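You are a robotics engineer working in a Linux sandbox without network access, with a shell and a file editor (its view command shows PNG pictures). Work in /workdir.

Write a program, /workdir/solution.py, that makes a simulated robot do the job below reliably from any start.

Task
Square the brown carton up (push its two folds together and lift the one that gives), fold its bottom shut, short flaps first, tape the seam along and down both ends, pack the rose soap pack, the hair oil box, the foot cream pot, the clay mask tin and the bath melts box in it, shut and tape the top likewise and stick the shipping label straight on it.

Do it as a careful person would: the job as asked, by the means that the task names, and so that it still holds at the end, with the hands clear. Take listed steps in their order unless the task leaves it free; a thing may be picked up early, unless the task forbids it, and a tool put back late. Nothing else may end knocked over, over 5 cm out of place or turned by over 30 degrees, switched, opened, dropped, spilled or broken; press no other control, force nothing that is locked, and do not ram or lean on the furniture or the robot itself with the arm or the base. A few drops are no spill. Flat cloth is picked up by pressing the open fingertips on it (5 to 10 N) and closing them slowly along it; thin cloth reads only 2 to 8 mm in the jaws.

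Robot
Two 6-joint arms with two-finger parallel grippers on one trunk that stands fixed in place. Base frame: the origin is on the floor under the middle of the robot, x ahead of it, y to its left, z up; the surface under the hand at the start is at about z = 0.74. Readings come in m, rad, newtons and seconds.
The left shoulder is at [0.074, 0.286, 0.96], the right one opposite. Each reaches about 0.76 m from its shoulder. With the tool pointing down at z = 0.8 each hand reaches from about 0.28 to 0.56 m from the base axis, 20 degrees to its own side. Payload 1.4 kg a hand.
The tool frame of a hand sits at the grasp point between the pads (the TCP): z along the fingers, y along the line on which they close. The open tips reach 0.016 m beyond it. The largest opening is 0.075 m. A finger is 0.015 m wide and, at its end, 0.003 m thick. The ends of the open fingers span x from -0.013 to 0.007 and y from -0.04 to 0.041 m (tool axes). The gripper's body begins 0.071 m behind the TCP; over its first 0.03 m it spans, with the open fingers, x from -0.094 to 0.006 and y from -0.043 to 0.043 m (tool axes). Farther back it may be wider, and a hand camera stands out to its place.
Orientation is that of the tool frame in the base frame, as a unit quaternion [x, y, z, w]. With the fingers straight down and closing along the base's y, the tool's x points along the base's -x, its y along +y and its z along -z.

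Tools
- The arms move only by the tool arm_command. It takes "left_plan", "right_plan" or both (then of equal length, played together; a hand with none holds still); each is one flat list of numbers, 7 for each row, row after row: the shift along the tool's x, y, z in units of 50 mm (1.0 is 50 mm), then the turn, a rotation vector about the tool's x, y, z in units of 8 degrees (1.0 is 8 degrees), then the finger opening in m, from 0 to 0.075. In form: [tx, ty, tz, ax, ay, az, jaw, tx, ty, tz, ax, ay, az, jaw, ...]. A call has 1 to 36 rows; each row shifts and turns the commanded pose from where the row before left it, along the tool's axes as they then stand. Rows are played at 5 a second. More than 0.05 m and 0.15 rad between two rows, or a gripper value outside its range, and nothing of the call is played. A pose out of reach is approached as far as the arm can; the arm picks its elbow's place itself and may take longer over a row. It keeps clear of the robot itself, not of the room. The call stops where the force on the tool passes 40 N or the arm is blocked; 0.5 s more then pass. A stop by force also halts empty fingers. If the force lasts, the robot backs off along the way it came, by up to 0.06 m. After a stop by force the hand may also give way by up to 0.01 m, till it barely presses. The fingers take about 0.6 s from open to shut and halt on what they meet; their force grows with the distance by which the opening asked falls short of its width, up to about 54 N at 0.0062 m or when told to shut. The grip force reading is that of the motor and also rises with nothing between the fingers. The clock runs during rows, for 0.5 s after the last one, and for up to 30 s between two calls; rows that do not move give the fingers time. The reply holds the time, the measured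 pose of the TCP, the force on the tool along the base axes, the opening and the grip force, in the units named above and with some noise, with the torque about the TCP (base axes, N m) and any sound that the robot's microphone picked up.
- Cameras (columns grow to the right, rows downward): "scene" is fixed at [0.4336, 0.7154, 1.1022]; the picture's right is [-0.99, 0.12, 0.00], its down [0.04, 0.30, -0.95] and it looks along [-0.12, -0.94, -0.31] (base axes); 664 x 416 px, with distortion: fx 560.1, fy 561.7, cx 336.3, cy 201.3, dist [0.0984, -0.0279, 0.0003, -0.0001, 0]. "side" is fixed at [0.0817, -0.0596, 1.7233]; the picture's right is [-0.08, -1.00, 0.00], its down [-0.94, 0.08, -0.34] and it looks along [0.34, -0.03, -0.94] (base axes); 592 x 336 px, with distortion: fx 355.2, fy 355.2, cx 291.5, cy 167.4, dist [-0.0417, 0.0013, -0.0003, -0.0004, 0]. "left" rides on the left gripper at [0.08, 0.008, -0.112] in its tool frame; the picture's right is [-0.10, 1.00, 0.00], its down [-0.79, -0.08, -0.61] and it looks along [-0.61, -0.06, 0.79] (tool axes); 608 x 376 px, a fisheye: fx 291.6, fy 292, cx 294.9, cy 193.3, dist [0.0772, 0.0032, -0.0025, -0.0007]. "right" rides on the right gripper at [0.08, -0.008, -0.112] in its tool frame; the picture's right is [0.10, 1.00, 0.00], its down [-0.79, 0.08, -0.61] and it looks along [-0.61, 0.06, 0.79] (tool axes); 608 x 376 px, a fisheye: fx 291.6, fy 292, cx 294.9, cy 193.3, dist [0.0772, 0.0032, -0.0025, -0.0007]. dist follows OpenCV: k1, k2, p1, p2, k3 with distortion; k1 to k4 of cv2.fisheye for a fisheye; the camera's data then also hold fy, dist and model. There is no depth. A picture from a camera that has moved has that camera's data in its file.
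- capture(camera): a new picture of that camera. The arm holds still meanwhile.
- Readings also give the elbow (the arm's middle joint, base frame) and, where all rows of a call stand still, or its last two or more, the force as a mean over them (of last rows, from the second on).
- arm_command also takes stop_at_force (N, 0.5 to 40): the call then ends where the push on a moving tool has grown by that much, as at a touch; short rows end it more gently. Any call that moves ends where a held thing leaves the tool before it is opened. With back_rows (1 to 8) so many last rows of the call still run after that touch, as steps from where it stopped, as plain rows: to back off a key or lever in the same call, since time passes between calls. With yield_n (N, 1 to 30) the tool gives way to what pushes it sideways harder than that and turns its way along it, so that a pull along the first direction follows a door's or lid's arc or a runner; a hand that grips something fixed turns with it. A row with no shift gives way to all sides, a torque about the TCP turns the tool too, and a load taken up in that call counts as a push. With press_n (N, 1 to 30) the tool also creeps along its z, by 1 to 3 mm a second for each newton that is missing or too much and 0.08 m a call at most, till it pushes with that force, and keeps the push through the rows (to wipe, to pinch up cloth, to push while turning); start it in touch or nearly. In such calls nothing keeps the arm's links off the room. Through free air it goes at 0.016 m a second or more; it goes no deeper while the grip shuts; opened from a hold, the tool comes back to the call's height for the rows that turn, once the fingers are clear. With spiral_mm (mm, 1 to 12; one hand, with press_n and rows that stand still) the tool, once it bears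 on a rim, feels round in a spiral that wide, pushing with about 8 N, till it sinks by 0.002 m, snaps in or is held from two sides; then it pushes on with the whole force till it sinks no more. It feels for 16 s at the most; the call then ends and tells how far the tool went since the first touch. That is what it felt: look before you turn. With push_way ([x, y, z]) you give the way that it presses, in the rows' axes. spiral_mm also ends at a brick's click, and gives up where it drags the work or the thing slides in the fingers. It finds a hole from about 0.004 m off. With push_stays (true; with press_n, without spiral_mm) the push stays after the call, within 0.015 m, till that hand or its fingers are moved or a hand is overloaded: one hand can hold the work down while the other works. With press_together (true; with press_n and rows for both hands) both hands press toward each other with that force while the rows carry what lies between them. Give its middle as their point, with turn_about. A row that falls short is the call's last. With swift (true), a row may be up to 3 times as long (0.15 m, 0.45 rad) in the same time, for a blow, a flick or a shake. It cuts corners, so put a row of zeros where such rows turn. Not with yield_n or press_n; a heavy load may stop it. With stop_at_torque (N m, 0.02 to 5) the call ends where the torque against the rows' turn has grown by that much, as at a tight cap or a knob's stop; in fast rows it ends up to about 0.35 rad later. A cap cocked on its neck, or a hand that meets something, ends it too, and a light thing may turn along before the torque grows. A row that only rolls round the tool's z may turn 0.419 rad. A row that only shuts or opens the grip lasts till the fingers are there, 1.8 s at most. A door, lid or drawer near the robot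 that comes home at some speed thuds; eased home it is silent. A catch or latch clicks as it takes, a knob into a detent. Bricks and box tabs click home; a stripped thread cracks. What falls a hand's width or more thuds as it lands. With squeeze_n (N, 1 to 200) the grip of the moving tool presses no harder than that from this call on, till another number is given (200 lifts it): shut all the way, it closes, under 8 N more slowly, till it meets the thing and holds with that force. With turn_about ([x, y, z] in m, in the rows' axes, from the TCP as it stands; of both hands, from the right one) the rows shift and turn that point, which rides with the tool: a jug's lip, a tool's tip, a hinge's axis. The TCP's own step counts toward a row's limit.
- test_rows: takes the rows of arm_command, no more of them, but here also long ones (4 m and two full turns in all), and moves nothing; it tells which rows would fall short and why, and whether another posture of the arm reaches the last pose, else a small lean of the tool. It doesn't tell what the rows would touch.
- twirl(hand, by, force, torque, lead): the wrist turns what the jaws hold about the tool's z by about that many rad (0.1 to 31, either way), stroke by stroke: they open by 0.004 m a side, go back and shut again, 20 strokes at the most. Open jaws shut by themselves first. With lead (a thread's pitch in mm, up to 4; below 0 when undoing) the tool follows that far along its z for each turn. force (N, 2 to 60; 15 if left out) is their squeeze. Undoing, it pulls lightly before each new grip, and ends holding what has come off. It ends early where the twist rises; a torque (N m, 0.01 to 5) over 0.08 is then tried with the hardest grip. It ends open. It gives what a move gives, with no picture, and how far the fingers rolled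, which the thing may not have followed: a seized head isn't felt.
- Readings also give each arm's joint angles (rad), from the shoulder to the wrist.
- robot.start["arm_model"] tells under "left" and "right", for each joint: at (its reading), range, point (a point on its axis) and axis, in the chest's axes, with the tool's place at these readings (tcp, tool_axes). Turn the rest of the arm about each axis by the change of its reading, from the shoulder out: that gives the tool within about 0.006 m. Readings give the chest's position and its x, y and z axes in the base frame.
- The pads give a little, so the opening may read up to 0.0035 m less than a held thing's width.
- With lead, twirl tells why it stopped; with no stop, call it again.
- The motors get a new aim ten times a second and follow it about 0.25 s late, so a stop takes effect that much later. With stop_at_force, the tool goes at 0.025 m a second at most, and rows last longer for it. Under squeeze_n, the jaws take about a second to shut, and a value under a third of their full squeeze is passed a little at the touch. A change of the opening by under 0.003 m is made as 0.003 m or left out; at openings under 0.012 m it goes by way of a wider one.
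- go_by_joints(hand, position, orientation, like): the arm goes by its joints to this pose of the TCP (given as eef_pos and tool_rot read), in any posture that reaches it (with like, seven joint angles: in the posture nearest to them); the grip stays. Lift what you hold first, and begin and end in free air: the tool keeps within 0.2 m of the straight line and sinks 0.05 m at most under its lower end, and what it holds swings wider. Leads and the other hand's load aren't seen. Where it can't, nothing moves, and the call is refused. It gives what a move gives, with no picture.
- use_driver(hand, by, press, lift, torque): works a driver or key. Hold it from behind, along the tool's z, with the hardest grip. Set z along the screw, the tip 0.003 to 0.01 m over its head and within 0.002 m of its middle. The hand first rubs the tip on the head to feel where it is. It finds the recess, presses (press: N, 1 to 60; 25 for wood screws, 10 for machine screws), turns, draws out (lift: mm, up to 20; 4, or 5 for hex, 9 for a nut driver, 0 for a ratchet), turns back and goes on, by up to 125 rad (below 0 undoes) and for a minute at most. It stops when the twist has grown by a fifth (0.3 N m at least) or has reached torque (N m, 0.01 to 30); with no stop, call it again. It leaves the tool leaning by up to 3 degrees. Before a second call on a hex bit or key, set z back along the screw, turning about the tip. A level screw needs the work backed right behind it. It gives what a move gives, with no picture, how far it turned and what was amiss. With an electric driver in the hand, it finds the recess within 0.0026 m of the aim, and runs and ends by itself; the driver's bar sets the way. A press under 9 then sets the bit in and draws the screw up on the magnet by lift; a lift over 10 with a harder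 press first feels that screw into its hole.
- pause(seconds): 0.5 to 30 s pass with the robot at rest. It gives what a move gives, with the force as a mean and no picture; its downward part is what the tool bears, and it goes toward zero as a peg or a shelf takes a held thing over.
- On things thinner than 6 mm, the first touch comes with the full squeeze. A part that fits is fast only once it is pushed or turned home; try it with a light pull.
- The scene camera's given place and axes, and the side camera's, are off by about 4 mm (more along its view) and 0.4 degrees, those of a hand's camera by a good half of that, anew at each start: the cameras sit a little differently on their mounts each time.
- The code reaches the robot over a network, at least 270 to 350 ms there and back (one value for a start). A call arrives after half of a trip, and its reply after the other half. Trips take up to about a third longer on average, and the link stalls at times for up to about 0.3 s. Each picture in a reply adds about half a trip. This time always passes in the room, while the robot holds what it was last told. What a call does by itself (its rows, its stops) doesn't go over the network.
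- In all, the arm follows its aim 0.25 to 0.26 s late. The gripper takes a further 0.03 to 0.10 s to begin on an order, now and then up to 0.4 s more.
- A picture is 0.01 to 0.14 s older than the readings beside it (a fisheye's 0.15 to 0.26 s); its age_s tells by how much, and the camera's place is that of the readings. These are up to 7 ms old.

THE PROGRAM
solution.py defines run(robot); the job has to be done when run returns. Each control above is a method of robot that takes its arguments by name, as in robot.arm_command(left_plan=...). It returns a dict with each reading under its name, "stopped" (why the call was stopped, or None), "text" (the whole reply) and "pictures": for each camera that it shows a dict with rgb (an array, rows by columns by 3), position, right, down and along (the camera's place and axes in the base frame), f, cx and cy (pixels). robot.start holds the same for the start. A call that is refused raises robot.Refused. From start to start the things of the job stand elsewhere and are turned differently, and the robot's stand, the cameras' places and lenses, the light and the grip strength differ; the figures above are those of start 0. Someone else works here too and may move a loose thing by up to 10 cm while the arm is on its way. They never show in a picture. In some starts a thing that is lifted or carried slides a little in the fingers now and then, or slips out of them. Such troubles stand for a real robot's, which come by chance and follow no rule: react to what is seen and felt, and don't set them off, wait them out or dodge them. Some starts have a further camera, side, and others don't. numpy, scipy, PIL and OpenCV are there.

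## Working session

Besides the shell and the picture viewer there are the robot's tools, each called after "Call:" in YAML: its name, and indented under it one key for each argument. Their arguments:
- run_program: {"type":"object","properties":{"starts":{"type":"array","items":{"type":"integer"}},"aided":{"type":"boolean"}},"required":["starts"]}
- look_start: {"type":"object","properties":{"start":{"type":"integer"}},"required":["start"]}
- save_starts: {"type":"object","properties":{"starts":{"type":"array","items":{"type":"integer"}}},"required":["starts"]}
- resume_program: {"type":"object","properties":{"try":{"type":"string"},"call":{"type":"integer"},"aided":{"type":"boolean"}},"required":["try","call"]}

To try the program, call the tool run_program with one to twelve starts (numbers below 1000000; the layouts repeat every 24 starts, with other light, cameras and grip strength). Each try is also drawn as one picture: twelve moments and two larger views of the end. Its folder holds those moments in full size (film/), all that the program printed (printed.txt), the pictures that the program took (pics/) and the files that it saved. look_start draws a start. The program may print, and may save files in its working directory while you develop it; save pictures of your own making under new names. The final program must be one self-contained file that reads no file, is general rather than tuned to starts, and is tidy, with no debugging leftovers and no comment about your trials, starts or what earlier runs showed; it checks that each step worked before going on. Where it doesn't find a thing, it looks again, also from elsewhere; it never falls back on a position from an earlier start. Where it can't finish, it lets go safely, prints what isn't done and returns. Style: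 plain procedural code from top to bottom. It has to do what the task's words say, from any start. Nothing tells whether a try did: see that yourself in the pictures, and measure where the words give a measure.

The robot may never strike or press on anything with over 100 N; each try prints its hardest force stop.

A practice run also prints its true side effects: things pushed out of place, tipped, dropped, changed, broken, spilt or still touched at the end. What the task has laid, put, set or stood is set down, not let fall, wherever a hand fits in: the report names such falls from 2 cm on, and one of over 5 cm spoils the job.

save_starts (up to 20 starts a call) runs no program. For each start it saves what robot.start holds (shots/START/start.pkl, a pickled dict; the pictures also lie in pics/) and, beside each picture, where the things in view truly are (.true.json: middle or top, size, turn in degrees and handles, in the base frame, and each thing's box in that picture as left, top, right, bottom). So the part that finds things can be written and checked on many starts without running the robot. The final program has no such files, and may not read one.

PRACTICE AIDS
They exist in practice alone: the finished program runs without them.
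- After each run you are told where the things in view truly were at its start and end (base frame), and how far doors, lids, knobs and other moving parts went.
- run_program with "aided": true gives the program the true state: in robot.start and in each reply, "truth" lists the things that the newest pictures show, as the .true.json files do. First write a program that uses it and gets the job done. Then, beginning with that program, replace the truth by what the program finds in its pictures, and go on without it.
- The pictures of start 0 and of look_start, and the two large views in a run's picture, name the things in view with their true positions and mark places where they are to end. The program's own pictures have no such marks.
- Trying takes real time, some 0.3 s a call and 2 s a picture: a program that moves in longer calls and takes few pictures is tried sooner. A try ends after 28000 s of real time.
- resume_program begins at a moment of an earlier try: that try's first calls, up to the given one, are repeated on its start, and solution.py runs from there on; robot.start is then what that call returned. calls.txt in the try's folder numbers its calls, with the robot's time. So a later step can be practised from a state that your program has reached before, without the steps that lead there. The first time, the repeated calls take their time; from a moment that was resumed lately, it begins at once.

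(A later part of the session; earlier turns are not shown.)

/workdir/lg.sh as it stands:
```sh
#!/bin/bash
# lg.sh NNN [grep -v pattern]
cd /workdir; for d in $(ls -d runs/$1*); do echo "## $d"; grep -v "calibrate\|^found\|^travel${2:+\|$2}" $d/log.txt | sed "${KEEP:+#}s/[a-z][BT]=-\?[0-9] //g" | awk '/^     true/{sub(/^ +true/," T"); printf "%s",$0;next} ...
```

Call:
resume_program:
  try: "046_start3"
  call: 48
  aided: true

```text
start 3: the program ran to its end; ended at 190 s after 35 calls; force stops 0; side effects: none; picture: runs/048_start3/film.png
truly, at the start (base frame, m): brown carton middle [0.375, -0.105, 0.742], turned -90.0 degrees; rose soap pack middle [0.257, 0.204, 0.754], turned 66.0 degrees; brown carton inside top [0.333, -0.105, 0.818], turned -90.0 degrees; hair oil box middle [0.394, 0.24, 0.757], turned -119.0 degrees; foot cream pot middle [0.347, 0.14, 0.759], turned 87.0 degrees; clay mask tin middle [0.451, 0.057, 0.754], turned 37.0 degrees; bath melts box middle [0.544, 0.042, 0.758], turned -46.0 degrees; shipping label middle [0.522, 0.182, 0.815], turned -78.0 degrees; purple face cloth middle [0.302, 0.435, 0.768], its own corners [[0.325, 0.547, 0.743], [0.36, 0.43, 0.745], [0.268, 0.32, 0.743], [0.366, 0.452, 0.786]], 21% lying open; brown carton left bottom flap middle [0.293, -0.075, 0.748], turned to 0.0 degrees (shut 90.0, open 0.0); brown carton front bottom flap middle [0.289, -0.105, 0.742], turned to 0.0 degrees (shut 90.0, open 0.0); brown carton left wall middle [0.375, -0.075, 0.748], turned to 2.0 degrees (shut 90.0, open 0.0); brown carton back bottom flap middle [0.289, -0.255, 0.751], turned to 0.0 degrees (shut 90.0, open 0.0); brown carton left top flap middle [0.457, -0.075, 0.748], turned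 to 0.0 degrees (shut 90.0, open 0.0); brown carton back wall middle [0.375, -0.255, 0.751], turned to 178.0 degrees (shut 90.0, open 0.0); brown carton front top flap middle [0.461, -0.105, 0.742], turned to 0.0 degrees (shut 90.0, open 0.0)
truly, at the end (base frame, m): brown carton middle [0.375, -0.099, 0.742], turned -91.0 degrees; rose soap pack middle [0.257, 0.204, 0.754], turned 66.0 degrees; brown carton inside top [0.333, -0.099, 0.818], turned -91.0 degrees; hair oil box middle [0.394, 0.24, 0.757], turned -119.0 degrees; foot cream pot middle [0.347, 0.14, 0.759], turned 87.0 degrees; clay mask tin middle [0.451, 0.057, 0.754], turned 37.0 degrees; bath melts box middle [0.544, 0.042, 0.758], turned -46.0 degrees; shipping label middle [0.522, 0.182, 0.815], turned -78.0 degrees; brown carton left wall middle [0.375, -0.064, 0.771], turned to 20.1 degrees (shut 90.0, open 0.0); brown carton left bottom flap middle [0.293, -0.063, 0.771], turned to 0.0 degrees (shut 90.0, open 0.0); teal tape gun middle [0.408, -0.442, 0.769], turned 15.0 degrees; brown carton right wall middle [0.372, -0.275, 0.768], turned to 20.1 degrees (shut 90.0, open 0.0); brown carton right bottom flap middle [0.289, -0.274, 0.768], turned to -0.0 degrees (shut 90.0, open 0.0); brown carton left top flap middle [0.458, -0.065, 0.771], turned to 0.0 degrees (shut 90.0, open 0.0); brown carton back wall middle [0.372, -0.24, 0.797], turned to 159.9 degrees (shut 90.0, open 0.0); brown carton back bottom flap middle [0.286, -0.239, 0.797], turned to 0.0 degrees (shut 90.0, open 0.0)
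truly, parts that move: brown carton left bottom flap turns from 90 (shut) to 0 (open) degrees: 0 at the start, 0 to 0 on the way, 0 at the end; brown carton front bottom flap turns from 90 (shut) to 0 (open) degrees: 0 at the start, 0 to 0.2 on the way, 0.2 at the end; brown carton left wall turns from 90 (shut) to 0 (open) degrees: 2 at the start, 2 to 59.7 on the way, 20.1 at the end; brown carton back bottom flap turns from 90 (shut) to 0 (open) degrees: 0 at the start, 0 to 0 on the way, 0 at the end; brown carton left top flap turns from 90 (shut) to 0 (open) degrees: 0 at the start, 0 to 0 on the way, 0 at the end; brown carton back wall turns from 90 (shut) to 0 (open) degrees: 178 at the start, 120.3 to 178 on the way, 159.9 at the end; brown carton front top flap turns from 90 (shut) to 0 (open) degrees: 0 at the start, 0 to 0.1 on the way, 0.1 at the end; brown carton back top flap turns from 90 (shut) to 0 (open) degrees: 0 at the start, 0 to 0 on the way, 0 at the end
```

```bash
cd /workdir; ./lg.sh 048
```

```text
## runs/048_start3

choose left stop_poses [15.   -0.02 30.  ] ease 0.033
choose right lifter_poses [20.    -0.035] ease 0.016
   [56] STOPPED stopped in row 3 (left hand): the force on the tool changed by as much as was asked; the commanded p
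   left touch z -0.0015
   [57] STOPPED stopped in row 3 (right hand): the force on the tool changed by as much as was asked; the commanded 
   right touch z 0.0002
   tip [258.7 -36.1   7. ]
   tip [255.3 -35.3   6.3]
   tip [252.7 -34.8   6.3]
   tip [249.7 -33.6   8.2]
[68] lift 0.357 t=171 | l 357 14 755 F -1 3 3 w0.0 | r 342 -347 860 F 0 -6 0 w0.0 T [0.376, -0.097, 0.77] -91.0 tilt 16 bW=178 lW=2
[75] push 27 0.322 t=179 | l 357 8 759 F -2 14 0 w0.0 | r 326 -316 869 F -1 -14 13 w0.0 T [0.371, -0.105, 0.743] -94.0 tilt 1 bW=131 lW=48 rW=48
[78] 62 t=183 | l 357 17 754 F 0 1 3 w0.0 | r 344 -288 889 F -2 -6 3 w0.0 T [0.376, -0.1, 0.742] -90.0 tilt 0 bW=120 lW=59 rW=59 T [0.375, -0.099, 0.742] -91.0 tilt 
```

```bash
cd /workdir; ls; ls src exp tmp; wc -l src/*.py; cat src/p1_base.py
```

```text
__pycache__
ba.py
ba2.py
body.py
build.py
cal.py
crop.py
dev.py
exp
fitter.py
gen_poses.py
geo.py
gunm.py
kin.py
last.sh
lg.sh
lib.py
model.py
off.py
pics
runs
sh2.py
sheet.py
shots
solution.py
src
start0
steps.py
tab.py
tmp
tools_m.py
exp:
pop.py
r.py
survey.py

src:
dev.py
p1_base.py
p2_world.py
p3_motion.py
p4_vision.py
p5_fit.py
p6_things.py
p7_survey.py
p8_square.py

tmp:
F.pkl
a.png
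b.png
ba0.pkl
ba3.pkl
ba6.pkl
bb0.pkl
bb3.pkl
bb6.pkl
c1.py
c2.py
c3.py
c4.py
c5.py
col.py
design.py
f1.py
f2.py
fake.py
fit.py
fit2.py
free0.pkl
free17.pkl
free20.pkl
free23.pkl
free3.pkl
free6.pkl
g.py
g2.py
kp.py
lay.py
m0.png
m1.png
m2.png
o.py
o003.png
o008.png
o013.png
o022.png
o026.png
o031.png
o040.png
o045.png
o1
poses.pkl
prep.py
prep0.pkl
prep17.pkl
prep20.pkl
prep23.pkl
prep3.pkl
prep6.pkl
t.py
t1.py
v.py
   47 src/dev.py
  220 src/p1_base.py
  129 src/p2_world.py
  221 src/p3_motion.py
   85 src/p4_vision.py
  195 src/p5_fit.py
  129 src/p6_things.py
  135 src/p7_survey.py
   91 src/p8_square.py
 1252 total
"""Square up a flat carton, shut and tape it, pack it, seal it and label it.

Poses are 4 x 4 matrices in the base frame. Lengths are in metres, and angles
in degrees except for the joints.
"""
import itertools

import cv2
import numpy as np
from scipy.spatial.distance import cdist
from scipy.spatial.transform import Rotation

X, Y, Z = np.eye(3)
TABLE = 0.74
HANDS = ("left", "right")
OTHER = {"left": "right", "right": "left"}
SIDE = {"left": 1, "right": -1}
OPEN = 0.075

# What is known of the robot and of the room, kept up to date during the job.
S = {}


class Failed(Exception):
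    """A step could not be done."""


# ------------------------------------------------------------------ geometry

def unit(v):
    v = np.asarray(v, float)
    return v / (np.linalg.norm(v, axis=-1, keepdims=True) + 1e-12)


def cos(degrees):
    return np.cos(np.radians(degrees))


def sin(degrees):
    return np.sin(np.radians(degrees))


def wrap(degrees, period=360):
    return (degrees + period / 2) % period - period / 2


def turn(axis, degrees):
    k = np.cross(np.eye(3), unit(axis))
    a = np.asarray(degrees, float)[..., None, None]
    return np.eye(3) + sin(a) * k + (1 - cos(a)) * (k @ k)


def frame(p=(0, 0, 0), R=np.eye(3)):
    p = np.asarray(p, float)
    T = np.zeros(np.broadcast_shapes(p.shape[:-1], R.shape[:-2]) + (4, 4))
    T[..., :3, :3], T[..., :3, 3], T[..., 3, 3] = R, p, 1
    return T


def flat(x, y, yaw, z=0.0):
    """A level frame."""
    return frame(np.stack(np.broadcast_arrays(x, y, z), -1), turn(Z, yaw))


def heading(T):
    return np.degrees(np.arctan2(T[1, 0], T[0, 0]))


def nudge(six):
    """A frame from a shift and a rotation vector in degrees."""
    return frame(six[:3], Rotation.from_rotvec(np.radians(six[3:])).as_matrix())


def inverse(T):
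    return np.linalg.inv(T)


def apply(T, points):
    return np.asarray(points) @ np.swapaxes(T[..., :3, :3], -1, -2) + (
        T[..., None, :3, 3] if np.ndim(points) > 1 else T[..., :3, 3])


def shifted(T, by):
    return frame(by) @ T


def turned(T, point, axis, degrees):
    return frame(point, turn(axis, degrees)) @ frame(-np.asarray(point)) @ T


def apart(A, B):
    """Distance and angle between two poses."""
    angle = Rotation.from_matrix(A[:3, :3].T @ B[:3, :3]).magnitude()
    return np.linalg.norm(A[:3, 3] - B[:3, 3]), np.degrees(angle)


def blend(A, B, t):
    v = Rotation.from_matrix(A[:3, :3].T @ B[:3, :3]).as_rotvec()
    R = A[:3, :3] @ Rotation.from_rotvec(v * t).as_matrix()
    return frame(A[:3, 3] + (B[:3, 3] - A[:3, 3]) * t, R)


def pointing(z, x):
    """Tool axes with the fingers along z and the camera on the side of x."""
    z = unit(z)
    x = unit(x - z * np.dot(x, z))
    return np.c_[x, np.cross(z, x), z]


def tip_at(point, R, x=0.0, y=0.0):
    """The pose that puts the spot (x, y) of the fingers' end on a point."""
    return frame(point - R @ [x, y, 0.016], R)


def grid(*values):
    return np.array(list(itertools.product(*values)), float)


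# ---------------------------------------------------------------- kinematics

LINKS = np.array([[0, 0, 0], [0.02, 0, 0], [0, 0, 0.264], [0.245, 0, 0.06],
                  [0.074, 0, 0], [0, 0, 0]])
LOWEST = np.array([-2.583, -1.536, 0.035, -1.536, 0.035, -2.059])
HIGHEST = np.array([3.019, 2.059, 3.054, 1.536, 3.107, 2.059])
STIFFNESS = np.array([250, 280, 200, 16, 14.5, 8])
FLANGE = frame([0.1663, 0, -0.044], turn(Y, 90))


def arm_base(hand):
    return np.array([0.06, 0.3 * SIDE[hand], 0.96])


def chain(hand, q):
    """Tool pose, joint places and joint axes of the ideal arm."""
    side = SIDE[hand]
    angles = np.degrees(q) - [0, 0, 90, 0, 90, 0]
    p = arm_base(hand) + np.zeros(angles.shape[:-1] + (3,))
    R = turn(Z, 0 * angles[..., 0])
    places, axes = [], []
    for k, axis in enumerate((-side * Z, Y, Y, Y, side * Z, -side * X)):
        p = p + R @ LINKS[k]
        places.append(p)
        axes.append(R @ axis)
        R = R @ turn(axis, angles[..., k])
    return frame(p, R) @ FLANGE, np.stack(places, -2), np.stack(axes, -2)


def solve_arm(hand, T):
    """Joint angles of the ideal arm for a pose, and the stretch to spare."""
    side = SIDE[hand]
    x, z = T[..., :3, 0], T[..., :3, 2]
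    wrist = (T @ inverse(FLANGE))[..., :3, 3] - arm_base(hand)
    out = unit(wrist * [1, 1, 0])
    pitch = np.arctan2(-z[..., 2], (z * out).sum(-1))
    pitch = np.where(pitch < -2, pitch + 2 * np.pi, pitch)
    swing = np.arcsin(np.clip((z * np.cross(Z, out)).sum(-1), -1, 1))
    down = -np.sin(pitch)[..., None] * out - np.cos(pitch)[..., None] * Z
    roll = np.arctan2((np.cross(down, x) * z).sum(-1), (down * x).sum(-1))
    r = (wrist * out).sum(-1) - 0.02 - 0.074 * np.cos(pitch)
    h = wrist[..., 2] + 0.074 * np.sin(pitch)
    upper, fore = 0.264, np.hypot(0.245, 0.06)
    bend = np.arccos(np.clip(
        (r * r + h * h - upper ** 2 - fore ** 2) / (2 * upper * fore), -1, 1))
    shoulder = np.arctan2(r, h) - np.arctan2(
        fore * np.sin(bend), upper + fore * np.cos(bend))
    elbow = bend + np.arctan2(0.06, 0.245)
    q = np.stack([-side * np.arctan2(out[..., 1], out[..., 0]), shoulder, elbow,
                  pitch - shoulder - elbow + np.pi / 2, np.pi / 2 + side * swing,
                  -side * roll], -1)
    return q, upper + fore - np.hypot(r, h)


def joint_error(hand, q, fault):
    """How far the joints truly are from their readings: offset, sag and play."""
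    T, places, axes = chain(hand, q)
    lumps = np.concatenate([(places[..., 1:4, :] + places[..., 2:5, :]) / 2,
                            places[..., 4:5, :],
                            apply(T, [[-0.03, 0, -0.09]])], -2)
    weights = 9.81 * np.triu(np.ones((5, 5))) * [1.4, 1.0, 0.45, 0.4, 0.7]
    lever = weights @ lumps - weights.sum(1)[:, None] * places[..., 1:, :]
    torque = (np.cross(Z, lever) * axes[..., 1:, :]).sum(-1)
    error = np.zeros(np.shape(q)) + fault[:6]
    error[..., 1:] += fault[18:23] * torque + fault[23:28] * np.tanh(torque / 0.05)
    return np.radians(error)


def footing(hand, fault):
    """How the arm truly stands. Its readings are about right low in front of it."""
    trusted = frame([0.46, 0.29 * SIDE[hand], 0.78], pointing(-Z, -X))
    q = solve_arm(hand, trusted)[0]
    tool = chain(hand, q + joint_error(hand, q, fault))[0]
    return frame(trusted[:3, 3]) @ nudge(fault[6:12]) @ frame(-tool[:3, 3])


def true_chain(hand, q, fault=None):
    """Where the tool and the joints truly are at these readings."""
    fault = S["fault"][hand] if fault is None else fault
    T, places, _ = chain(hand, q + joint_error(hand, q, fault))
    base = footing(hand, fault)
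    return base @ T, apply(base, places)


def joints_for(hand, T):
    """The readings at which the tool truly has a pose, and the room left (rad)."""
    fault = S["fault"][hand]
    true, spare = solve_arm(hand, inverse(footing(hand, fault)) @ T)
    q = true - joint_error(hand, true, fault)
    low, high = np.minimum(q, true) - LOWEST, HIGHEST - np.maximum(q, true)
    return q, np.minimum(np.minimum(low, high).min(-1), 10 * spare)


def loaded(hand, T, force, point=None):
    """The pose to ask of the soft joints so that at T a point pushes with a force."""
    q = joints_for(hand, T)[0]
    at, places, axes = chain(hand, q)
    point = apply(T, [0, 0, 0.016]) if point is None else point
    bent = chain(hand, q + np.cross(axes, point - places) @ force / STIFFNESS)[0]
    return T @ inverse(at) @ bent
```

```bash
cd /workdir; cat src/p2_world.py src/p3_motion.py
```

```text
# -------------------------------------------------------- shapes and clearance
# The robot and what it holds are balls (x, y, z, radius), and the things of the
# room are blocks (frame, half sizes, whether round).

HALF_LENGTH, HALF_WIDTH, HALF_HEIGHT = 0.105, 0.075, 0.048
FLAP, BOARD = 0.075, 0.0035
WALLS = ("near", "right", "far", "left")
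ROBOT_FRAME = [(frame([0, 0, 0.78]), np.array([0.15, 0.45, 0.10]), False)]


def block(x, y, z, T=np.eye(4), is_round=False):
    """The block that spans three ranges in a frame."""
    spans = np.array([x, y, z], float)
    return T @ frame(spans.mean(1)), np.abs(spans[:, 1] - spans[:, 0]) / 2, is_round


def moved(T, blocks):
    return [(T @ F, half, is_round) for F, half, is_round in blocks]


def carton_blocks(shear=90, upper=(0, 0, 0, 0), lower=(0, 0, 0, 0)):
    """Walls and flaps about the carton's middle: x along it, z through the tube."""
    slant = np.array([cos(shear), sin(shear), 0])
    a, b = (HALF_LENGTH + BOARD / 2) * X, (HALF_WIDTH + BOARD / 2) * slant
    blocks = []
    for k, (middle, along) in enumerate(((-b, X), (a, slant), (b, -X), (-a, -slant))):
        wall = frame(middle, np.c_[along, np.cross(Z, along), Z])
        half = (HALF_LENGTH, HALF_WIDTH)[k % 2]
        hinge = HALF_HEIGHT - 0.004 * (k % 2)
        thick = (-BOARD / 2, BOARD / 2)
        blocks.append(block((-half - BOARD, half + BOARD), thick, (-hinge, hinge), wall))
        half -= 0.003 * (k % 2)
        for up, angles in ((1, upper), (-1, lower)):
            fold = wall @ frame(up * hinge * Z, turn(X, -up * angles[k]))
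            blocks.append(block((-half, half), thick, (0, up * FLAP), fold))
    return blocks


def rod(a, b, radius, end_radius=None):
    end_radius = end_radius or radius
    n = int(np.linalg.norm(np.subtract(b, a)) / min(radius, end_radius)) + 2
    return np.c_[np.linspace(a, b, n), np.linspace(radius, end_radius, n)]


def hand_balls(opening):
    """Fingers, gripper body and camera in the tool frame."""
    finger = np.vstack([rod((0, 0, 0.011), (0, 0.012, -0.055), 0.007, 0.014),
                        rod((-0.002, 0, 0.011), (-0.042, 0.008, -0.04), 0.007, 0.014),
                        rod((-0.042, 0.01, -0.045), (-0.08, 0.014, -0.06), 0.014),
                        rod((-0.02, 0.012, -0.055), (-0.04, 0.012, -0.055), 0.015)])
    finger[:, 1] += opening / 2
    body = [rod((-0.074, y, -0.083), (-0.014, y, -0.083), 0.023)
            for y in (-0.025, 0, 0.025)]
    return np.vstack([finger, finger * [1, -1, 1, 1], *body,
                      rod((-0.044, 0, -0.11), (-0.044, 0, -0.18), 0.038),
                      rod((0, 0, -0.125), (0.07, 0, -0.122), 0.011),
                      [[0.085, 0, -0.119, 0.022]]])


def put(T, balls):
    places = apply(T, balls[:, :3])
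    return np.concatenate([places, np.broadcast_to(balls[:, 3:], places[..., :1].shape)], -1)


def arm_balls(hand, q, opening=None, with_load=True):
    """All balls of an arm at joint readings q (one posture or many)."""
    T, places = true_chain(hand, q)
    own = hand_balls(max(S["jaw"][hand], width(hand)) if opening is None else opening)
    if with_load and S["held"][hand] is not None:
        own = np.vstack([own, S["held"][hand]])
    t = np.linspace(0, 1, 7)[:, None]
    links = np.concatenate([places[..., [k], :] * (1 - t) + places[..., [k + 1], :] * t
                            for k in (1, 2, 3)], -2)
    links = np.concatenate([links, np.full(links[..., :1].shape, 0.047)], -1)
    return np.concatenate([put(T, own), links], -2)


def block_gap(balls, blocks):
    gap = np.full(balls.shape[:-2], 1.0)
    for T, half, is_round in blocks:
        local = np.abs((balls[..., :3] - T[:3, 3]) @ T[:3, :3])
        if is_round:
            local[..., 0], local[..., 1] = np.hypot(local[..., 0], local[..., 1]), 0
        out = local - half
        away = np.linalg.norm(np.maximum(out, 0), axis=-1) + np.minimum(out.max(-1), 0)
        gap = np.minimum(gap, (away - balls[..., 3]).min(-1))
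    return gap


def ball_gap(balls, others):
    each = balls.reshape(-1, 4)
    gaps = (cdist(each[:, :3], others[:, :3]) - others[:, 3]).min(1) - each[:, 3]
    return gaps.reshape(balls.shape[:-1]).min(-1)


def clearance(hand, q, opening=None, skip=()):
    """The gap between an arm and all that is not named in skip."""
    balls = arm_balls(hand, q, opening)
    blocks = [b for name, some in S["things"].items() if name not in skip for b in some]
    gap = block_gap(balls, blocks + ROBOT_FRAME)
    if "table" not in skip:
        gap = np.minimum(gap, (balls[..., 2] - balls[..., 3]).min(-1) - TABLE)
    if "arm" not in skip:
        gap = np.minimum(gap, ball_gap(balls, arm_balls(OTHER[hand], joints(OTHER[hand]))))
    return gap


def ease(hand, poses, opening=None, skip=()):
    """How comfortable each pose is, in metres of clearance or of reach."""
    q, room = joints_for(hand, np.asarray(poses))
    return np.minimum(room * 0.1, clearance(hand, q, opening, skip))


def choose(hand, poses_of, options, opening=None, skip=(), enough=0.015):
    """The first option whose poses are all comfortable, or else the best one."""
    best, chosen = -np.inf, None
    for option in options:
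        poses = np.array(poses_of(*option))
        if joints_for(hand, poses)[1].min() * 0.1 <= best:
            continue
        score = ease(hand, poses, opening, skip).min()
        if score > best + 0.001:
            best, chosen = score, tuple(option)
        if best >= enough:
            break
    #D log("choose", hand, poses_of.__name__, np.array(chosen), "ease %.3f" % best)
    return chosen, best


# -------------------------------------------------------------------- motion

def joints(hand):
    reading = S["reading"]
    T = frame(reading[hand + "_eef_pos"],
              Rotation.from_quat(reading[hand + "_tool_rot"]).as_matrix())
    return solve_arm(hand, T)[0]


def pose(hand):
    return true_chain(hand, joints(hand))[0]


def width(hand):
    return S["reading"][hand + "_width"]


def force(hand):
    return np.array(S["reading"][hand + "_force"])


def rebase(hand):
    """Take the place where the arm stands as the place where it is told to be."""
    S["sent"][hand] = chain(hand, joints(hand))[0]
    S["aim"][hand] = pose(hand)
    S["trim"][hand] = np.zeros(6)


def note(reply):
    S["reading"] = reply
    S["heard"] += [line for line in reply["text"].splitlines() if line.startswith("heard")]


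def play(paths, **options):
    """Run through joint readings, row by row. Tells whether all rows were played."""
    plans = {}
    for hand, path in paths.items():
        q = np.clip(np.array(path) + S["trim"][hand], LOWEST + 0.005, HIGHEST - 0.005)
        plans[hand] = []
        for T in chain(hand, q)[0]:
            step = inverse(S["sent"][hand]) @ T
            spin = Rotation.from_matrix(step[:3, :3]).as_rotvec(degrees=True)
            plans[hand].append([*step[:3, 3] / 0.05, *spin / 8, S["jaw"][hand]])
            S["sent"][hand] = T
    for first in range(0, len(path), 36):
        rows = {hand + "_plan": np.ravel(plan[first:first + 36]).tolist()
                for hand, plan in plans.items()}
        note(S["robot"].arm_command(**rows, **options))
        if S["reading"]["stopped"]:
            for hand in paths:
                rebase(hand)
            return False
    return True


def move(left=None, right=None, step=0.025, **options):
    """Move one hand or both in straight lines through a pose or a list of poses."""
    ways = {hand: np.reshape(way, (-1, 4, 4))
            for hand, way in zip(HANDS, (left, right)) if way is not None}
    dense = {hand: [] for hand in ways}
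    for goals in zip(*ways.values()):
        sizes = np.array([apart(S["aim"][h], T) for h, T in zip(ways, goals)])
        rows = int((sizes / [step, min(6, step * 400)]).max()) + 1
        for hand, T in zip(ways, goals):
            dense[hand] += [blend(S["aim"][hand], T, (k + 1) / rows) for k in range(rows)]
            S["aim"][hand] = T
    paths = {}
    for hand, poses in dense.items():
        q, room = joints_for(hand, np.array(poses))
        #D check_path(hand, q, room)
        if room.min() < -0.25:
            for each in ways:
                rebase(each)
            raise Failed("a place is out of reach of the %s arm" % hand)
        paths[hand] = np.clip(q, LOWEST, HIGHEST)
    return play(paths, **options)


def settle(*hands, within=0.0015):
    """In free air, trim the joints' aims until the hands are where they should be."""
    for _ in range(2):
        paths = {}
        for hand in hands:
            distance, angle = apart(pose(hand), S["aim"][hand])
            if distance > within or angle > 1.2:
                q = joints_for(hand, S["aim"][hand])[0]
                trim = S["trim"][hand] + 0.8 * (q - joints(hand))
                S["trim"][hand] = np.clip(trim, -0.04, 0.04)
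                paths[hand] = [q, q]
        if paths:
            play(paths)


def go(hand, way, **options):
    """Move in straight lines to a free place and arrive there exactly."""
    done = move(**{hand: way}, **options)
    if done:
        settle(hand)
    return done


def slide(hand, by, **options):
    return move(**{hand: shifted(S["aim"][hand], by)}, **options)


def touch(hand, point, R, spot=(0, 0), push=None):
    """The pose that puts a spot of the fingers' end on a point, and makes it push."""
    T = tip_at(point, R, *spot)
    return T if push is None else loaded(hand, T, push, point)


def feel(hand, way, push=7):
    """Go along a way until something is touched. Tells whether it was."""
    return not slide(hand, way, step=0.005, stop_at_force=push)


def grip(hand, opening, **options):
    S["jaw"][hand] = opening
    note(S["robot"].arm_command(**{hand + "_plan": [0.0] * 6 + [opening]}, **options))
    if S["reading"]["stopped"]:
        rebase(hand)


def wait(seconds):
    note(S["robot"].pause(seconds=seconds))


def joint_line(hand, a, b):
    """Postures from a to b, close enough together to be rows."""
    steps = np.diff(chain(hand, np.linspace(a, b, 21))[0], axis=0)
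    shift = np.linalg.norm(steps[:, :3, 3], axis=1).max()
    spin = np.linalg.norm(steps[:, :3, :3], axis=(1, 2)).max() / np.sqrt(2)
    rows = max(20 * shift / 0.035, 20 * spin / 0.135, np.abs(b - a).max() / 0.13)
    return np.linspace(a, b, int(rows) + 2)[1:]


def plan(hand, start, goal, opening, skip):
    """Corner postures of a free way, found by growing a tree from each end."""
    ends = np.array([start, goal])
    tight = clearance(hand, ends, opening, skip) - 0.003

    def free(a, b):
        q = joint_line(hand, a, b)
        needed = (tight + 0.04 * cdist(q, ends)).min(1)
        return (clearance(hand, q, opening, skip) > np.minimum(needed, 0.025)).all()

    def way_back(tree, k):
        return [] if k is None else [tree[k][0]] + way_back(tree, tree[k][1])

    def nearest(tree, q):
        return int(cdist([q], [node for node, _ in tree]).argmin())

    random = np.random.default_rng(0)
    trees = [[(start, None)], [(goal, None)]]
    way = [start, goal] if free(start, goal) else None
    for k in range(1500):
        if way:
            break
        mine, theirs = trees[k % 2], trees[1 - k % 2]
        middle = start + (goal - start) * random.random() - [0, 0.15, 0.1, 0, 0, 0]
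        sample = np.clip(random.normal(middle, 0.3 + k / 1500), LOWEST + 0.05, HIGHEST - 0.05)
        sample[2] = max(sample[2], 0.4)
        i = nearest(mine, sample)
        towards = sample - mine[i][0]
        q = mine[i][0] + towards * min(1, random.uniform(0.1, 0.8) / np.linalg.norm(towards))
        if free(mine[i][0], q):
            mine.append((q, i))
            j = nearest(theirs, q)
            if free(q, theirs[j][0]):
                way = way_back(mine, len(mine) - 1)[::-1] + way_back(theirs, j)
                way = way[::-1] if k % 2 else way
    if not way:
        raise Failed("no free way for the %s arm" % hand)
    corners = [0]
    while corners[-1] < len(way) - 1:
        i = corners[-1]
        corners.append(next(j for j in range(len(way) - 1, i, -1)
                            if j == i + 1 or free(way[i], way[j])))
    return [way[i] for i in corners]


def travel(hand, goal, opening=None, skip=(), exact=True):
    """Go round everything to a pose in free air."""
    end, room = joints_for(hand, goal)
    if room < -0.1:
        raise Failed("a place is out of reach of the %s arm" % hand)
    widest = max(width(hand), S["jaw"][hand], opening or 0)
    if opening is not None:
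        S["jaw"][hand] = opening
    for _ in range(3):
        start = joints_for(hand, S["aim"][hand])[0]
        corners = plan(hand, start, np.clip(end, LOWEST, HIGHEST), widest, skip)
        path = [q for a, b in zip(corners, corners[1:]) for q in (*joint_line(hand, a, b), b)]
        S["aim"][hand] = goal
        #D log("travel", hand, len(corners), "corners", len(path), "rows")
        if play({hand: path}):
            if exact:
                settle(hand)
            return
        slide(hand, 0.02 * Z)
    raise Failed("the %s arm is held up on its way" % hand)


def park(hand):
    """Take a hand out of the way and out of the pictures."""
    T = frame([0.24, 0.42 * SIDE[hand], 1.03], pointing([0.3, 0.1 * SIDE[hand], -1], -X))
    if apart(S["aim"][hand], T)[0] > 0.02:
        travel(hand, T, exact=False)


def begin(robot):
    S.clear()
    S.update(robot=robot, reading=robot.start, heard=[], things={}, places={},
             sent={}, aim={}, trim={}, mount={}, fixed={}, white={},
             fault=dict.fromkeys(HANDS, USUAL_FAULT),
             jaw=dict.fromkeys(HANDS, OPEN), held=dict.fromkeys(HANDS))
    for hand in HANDS:
        rebase(hand)
        S["mount"][hand] = inverse(pose(hand)) @ given_frame(robot.start["pictures"][hand])
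```

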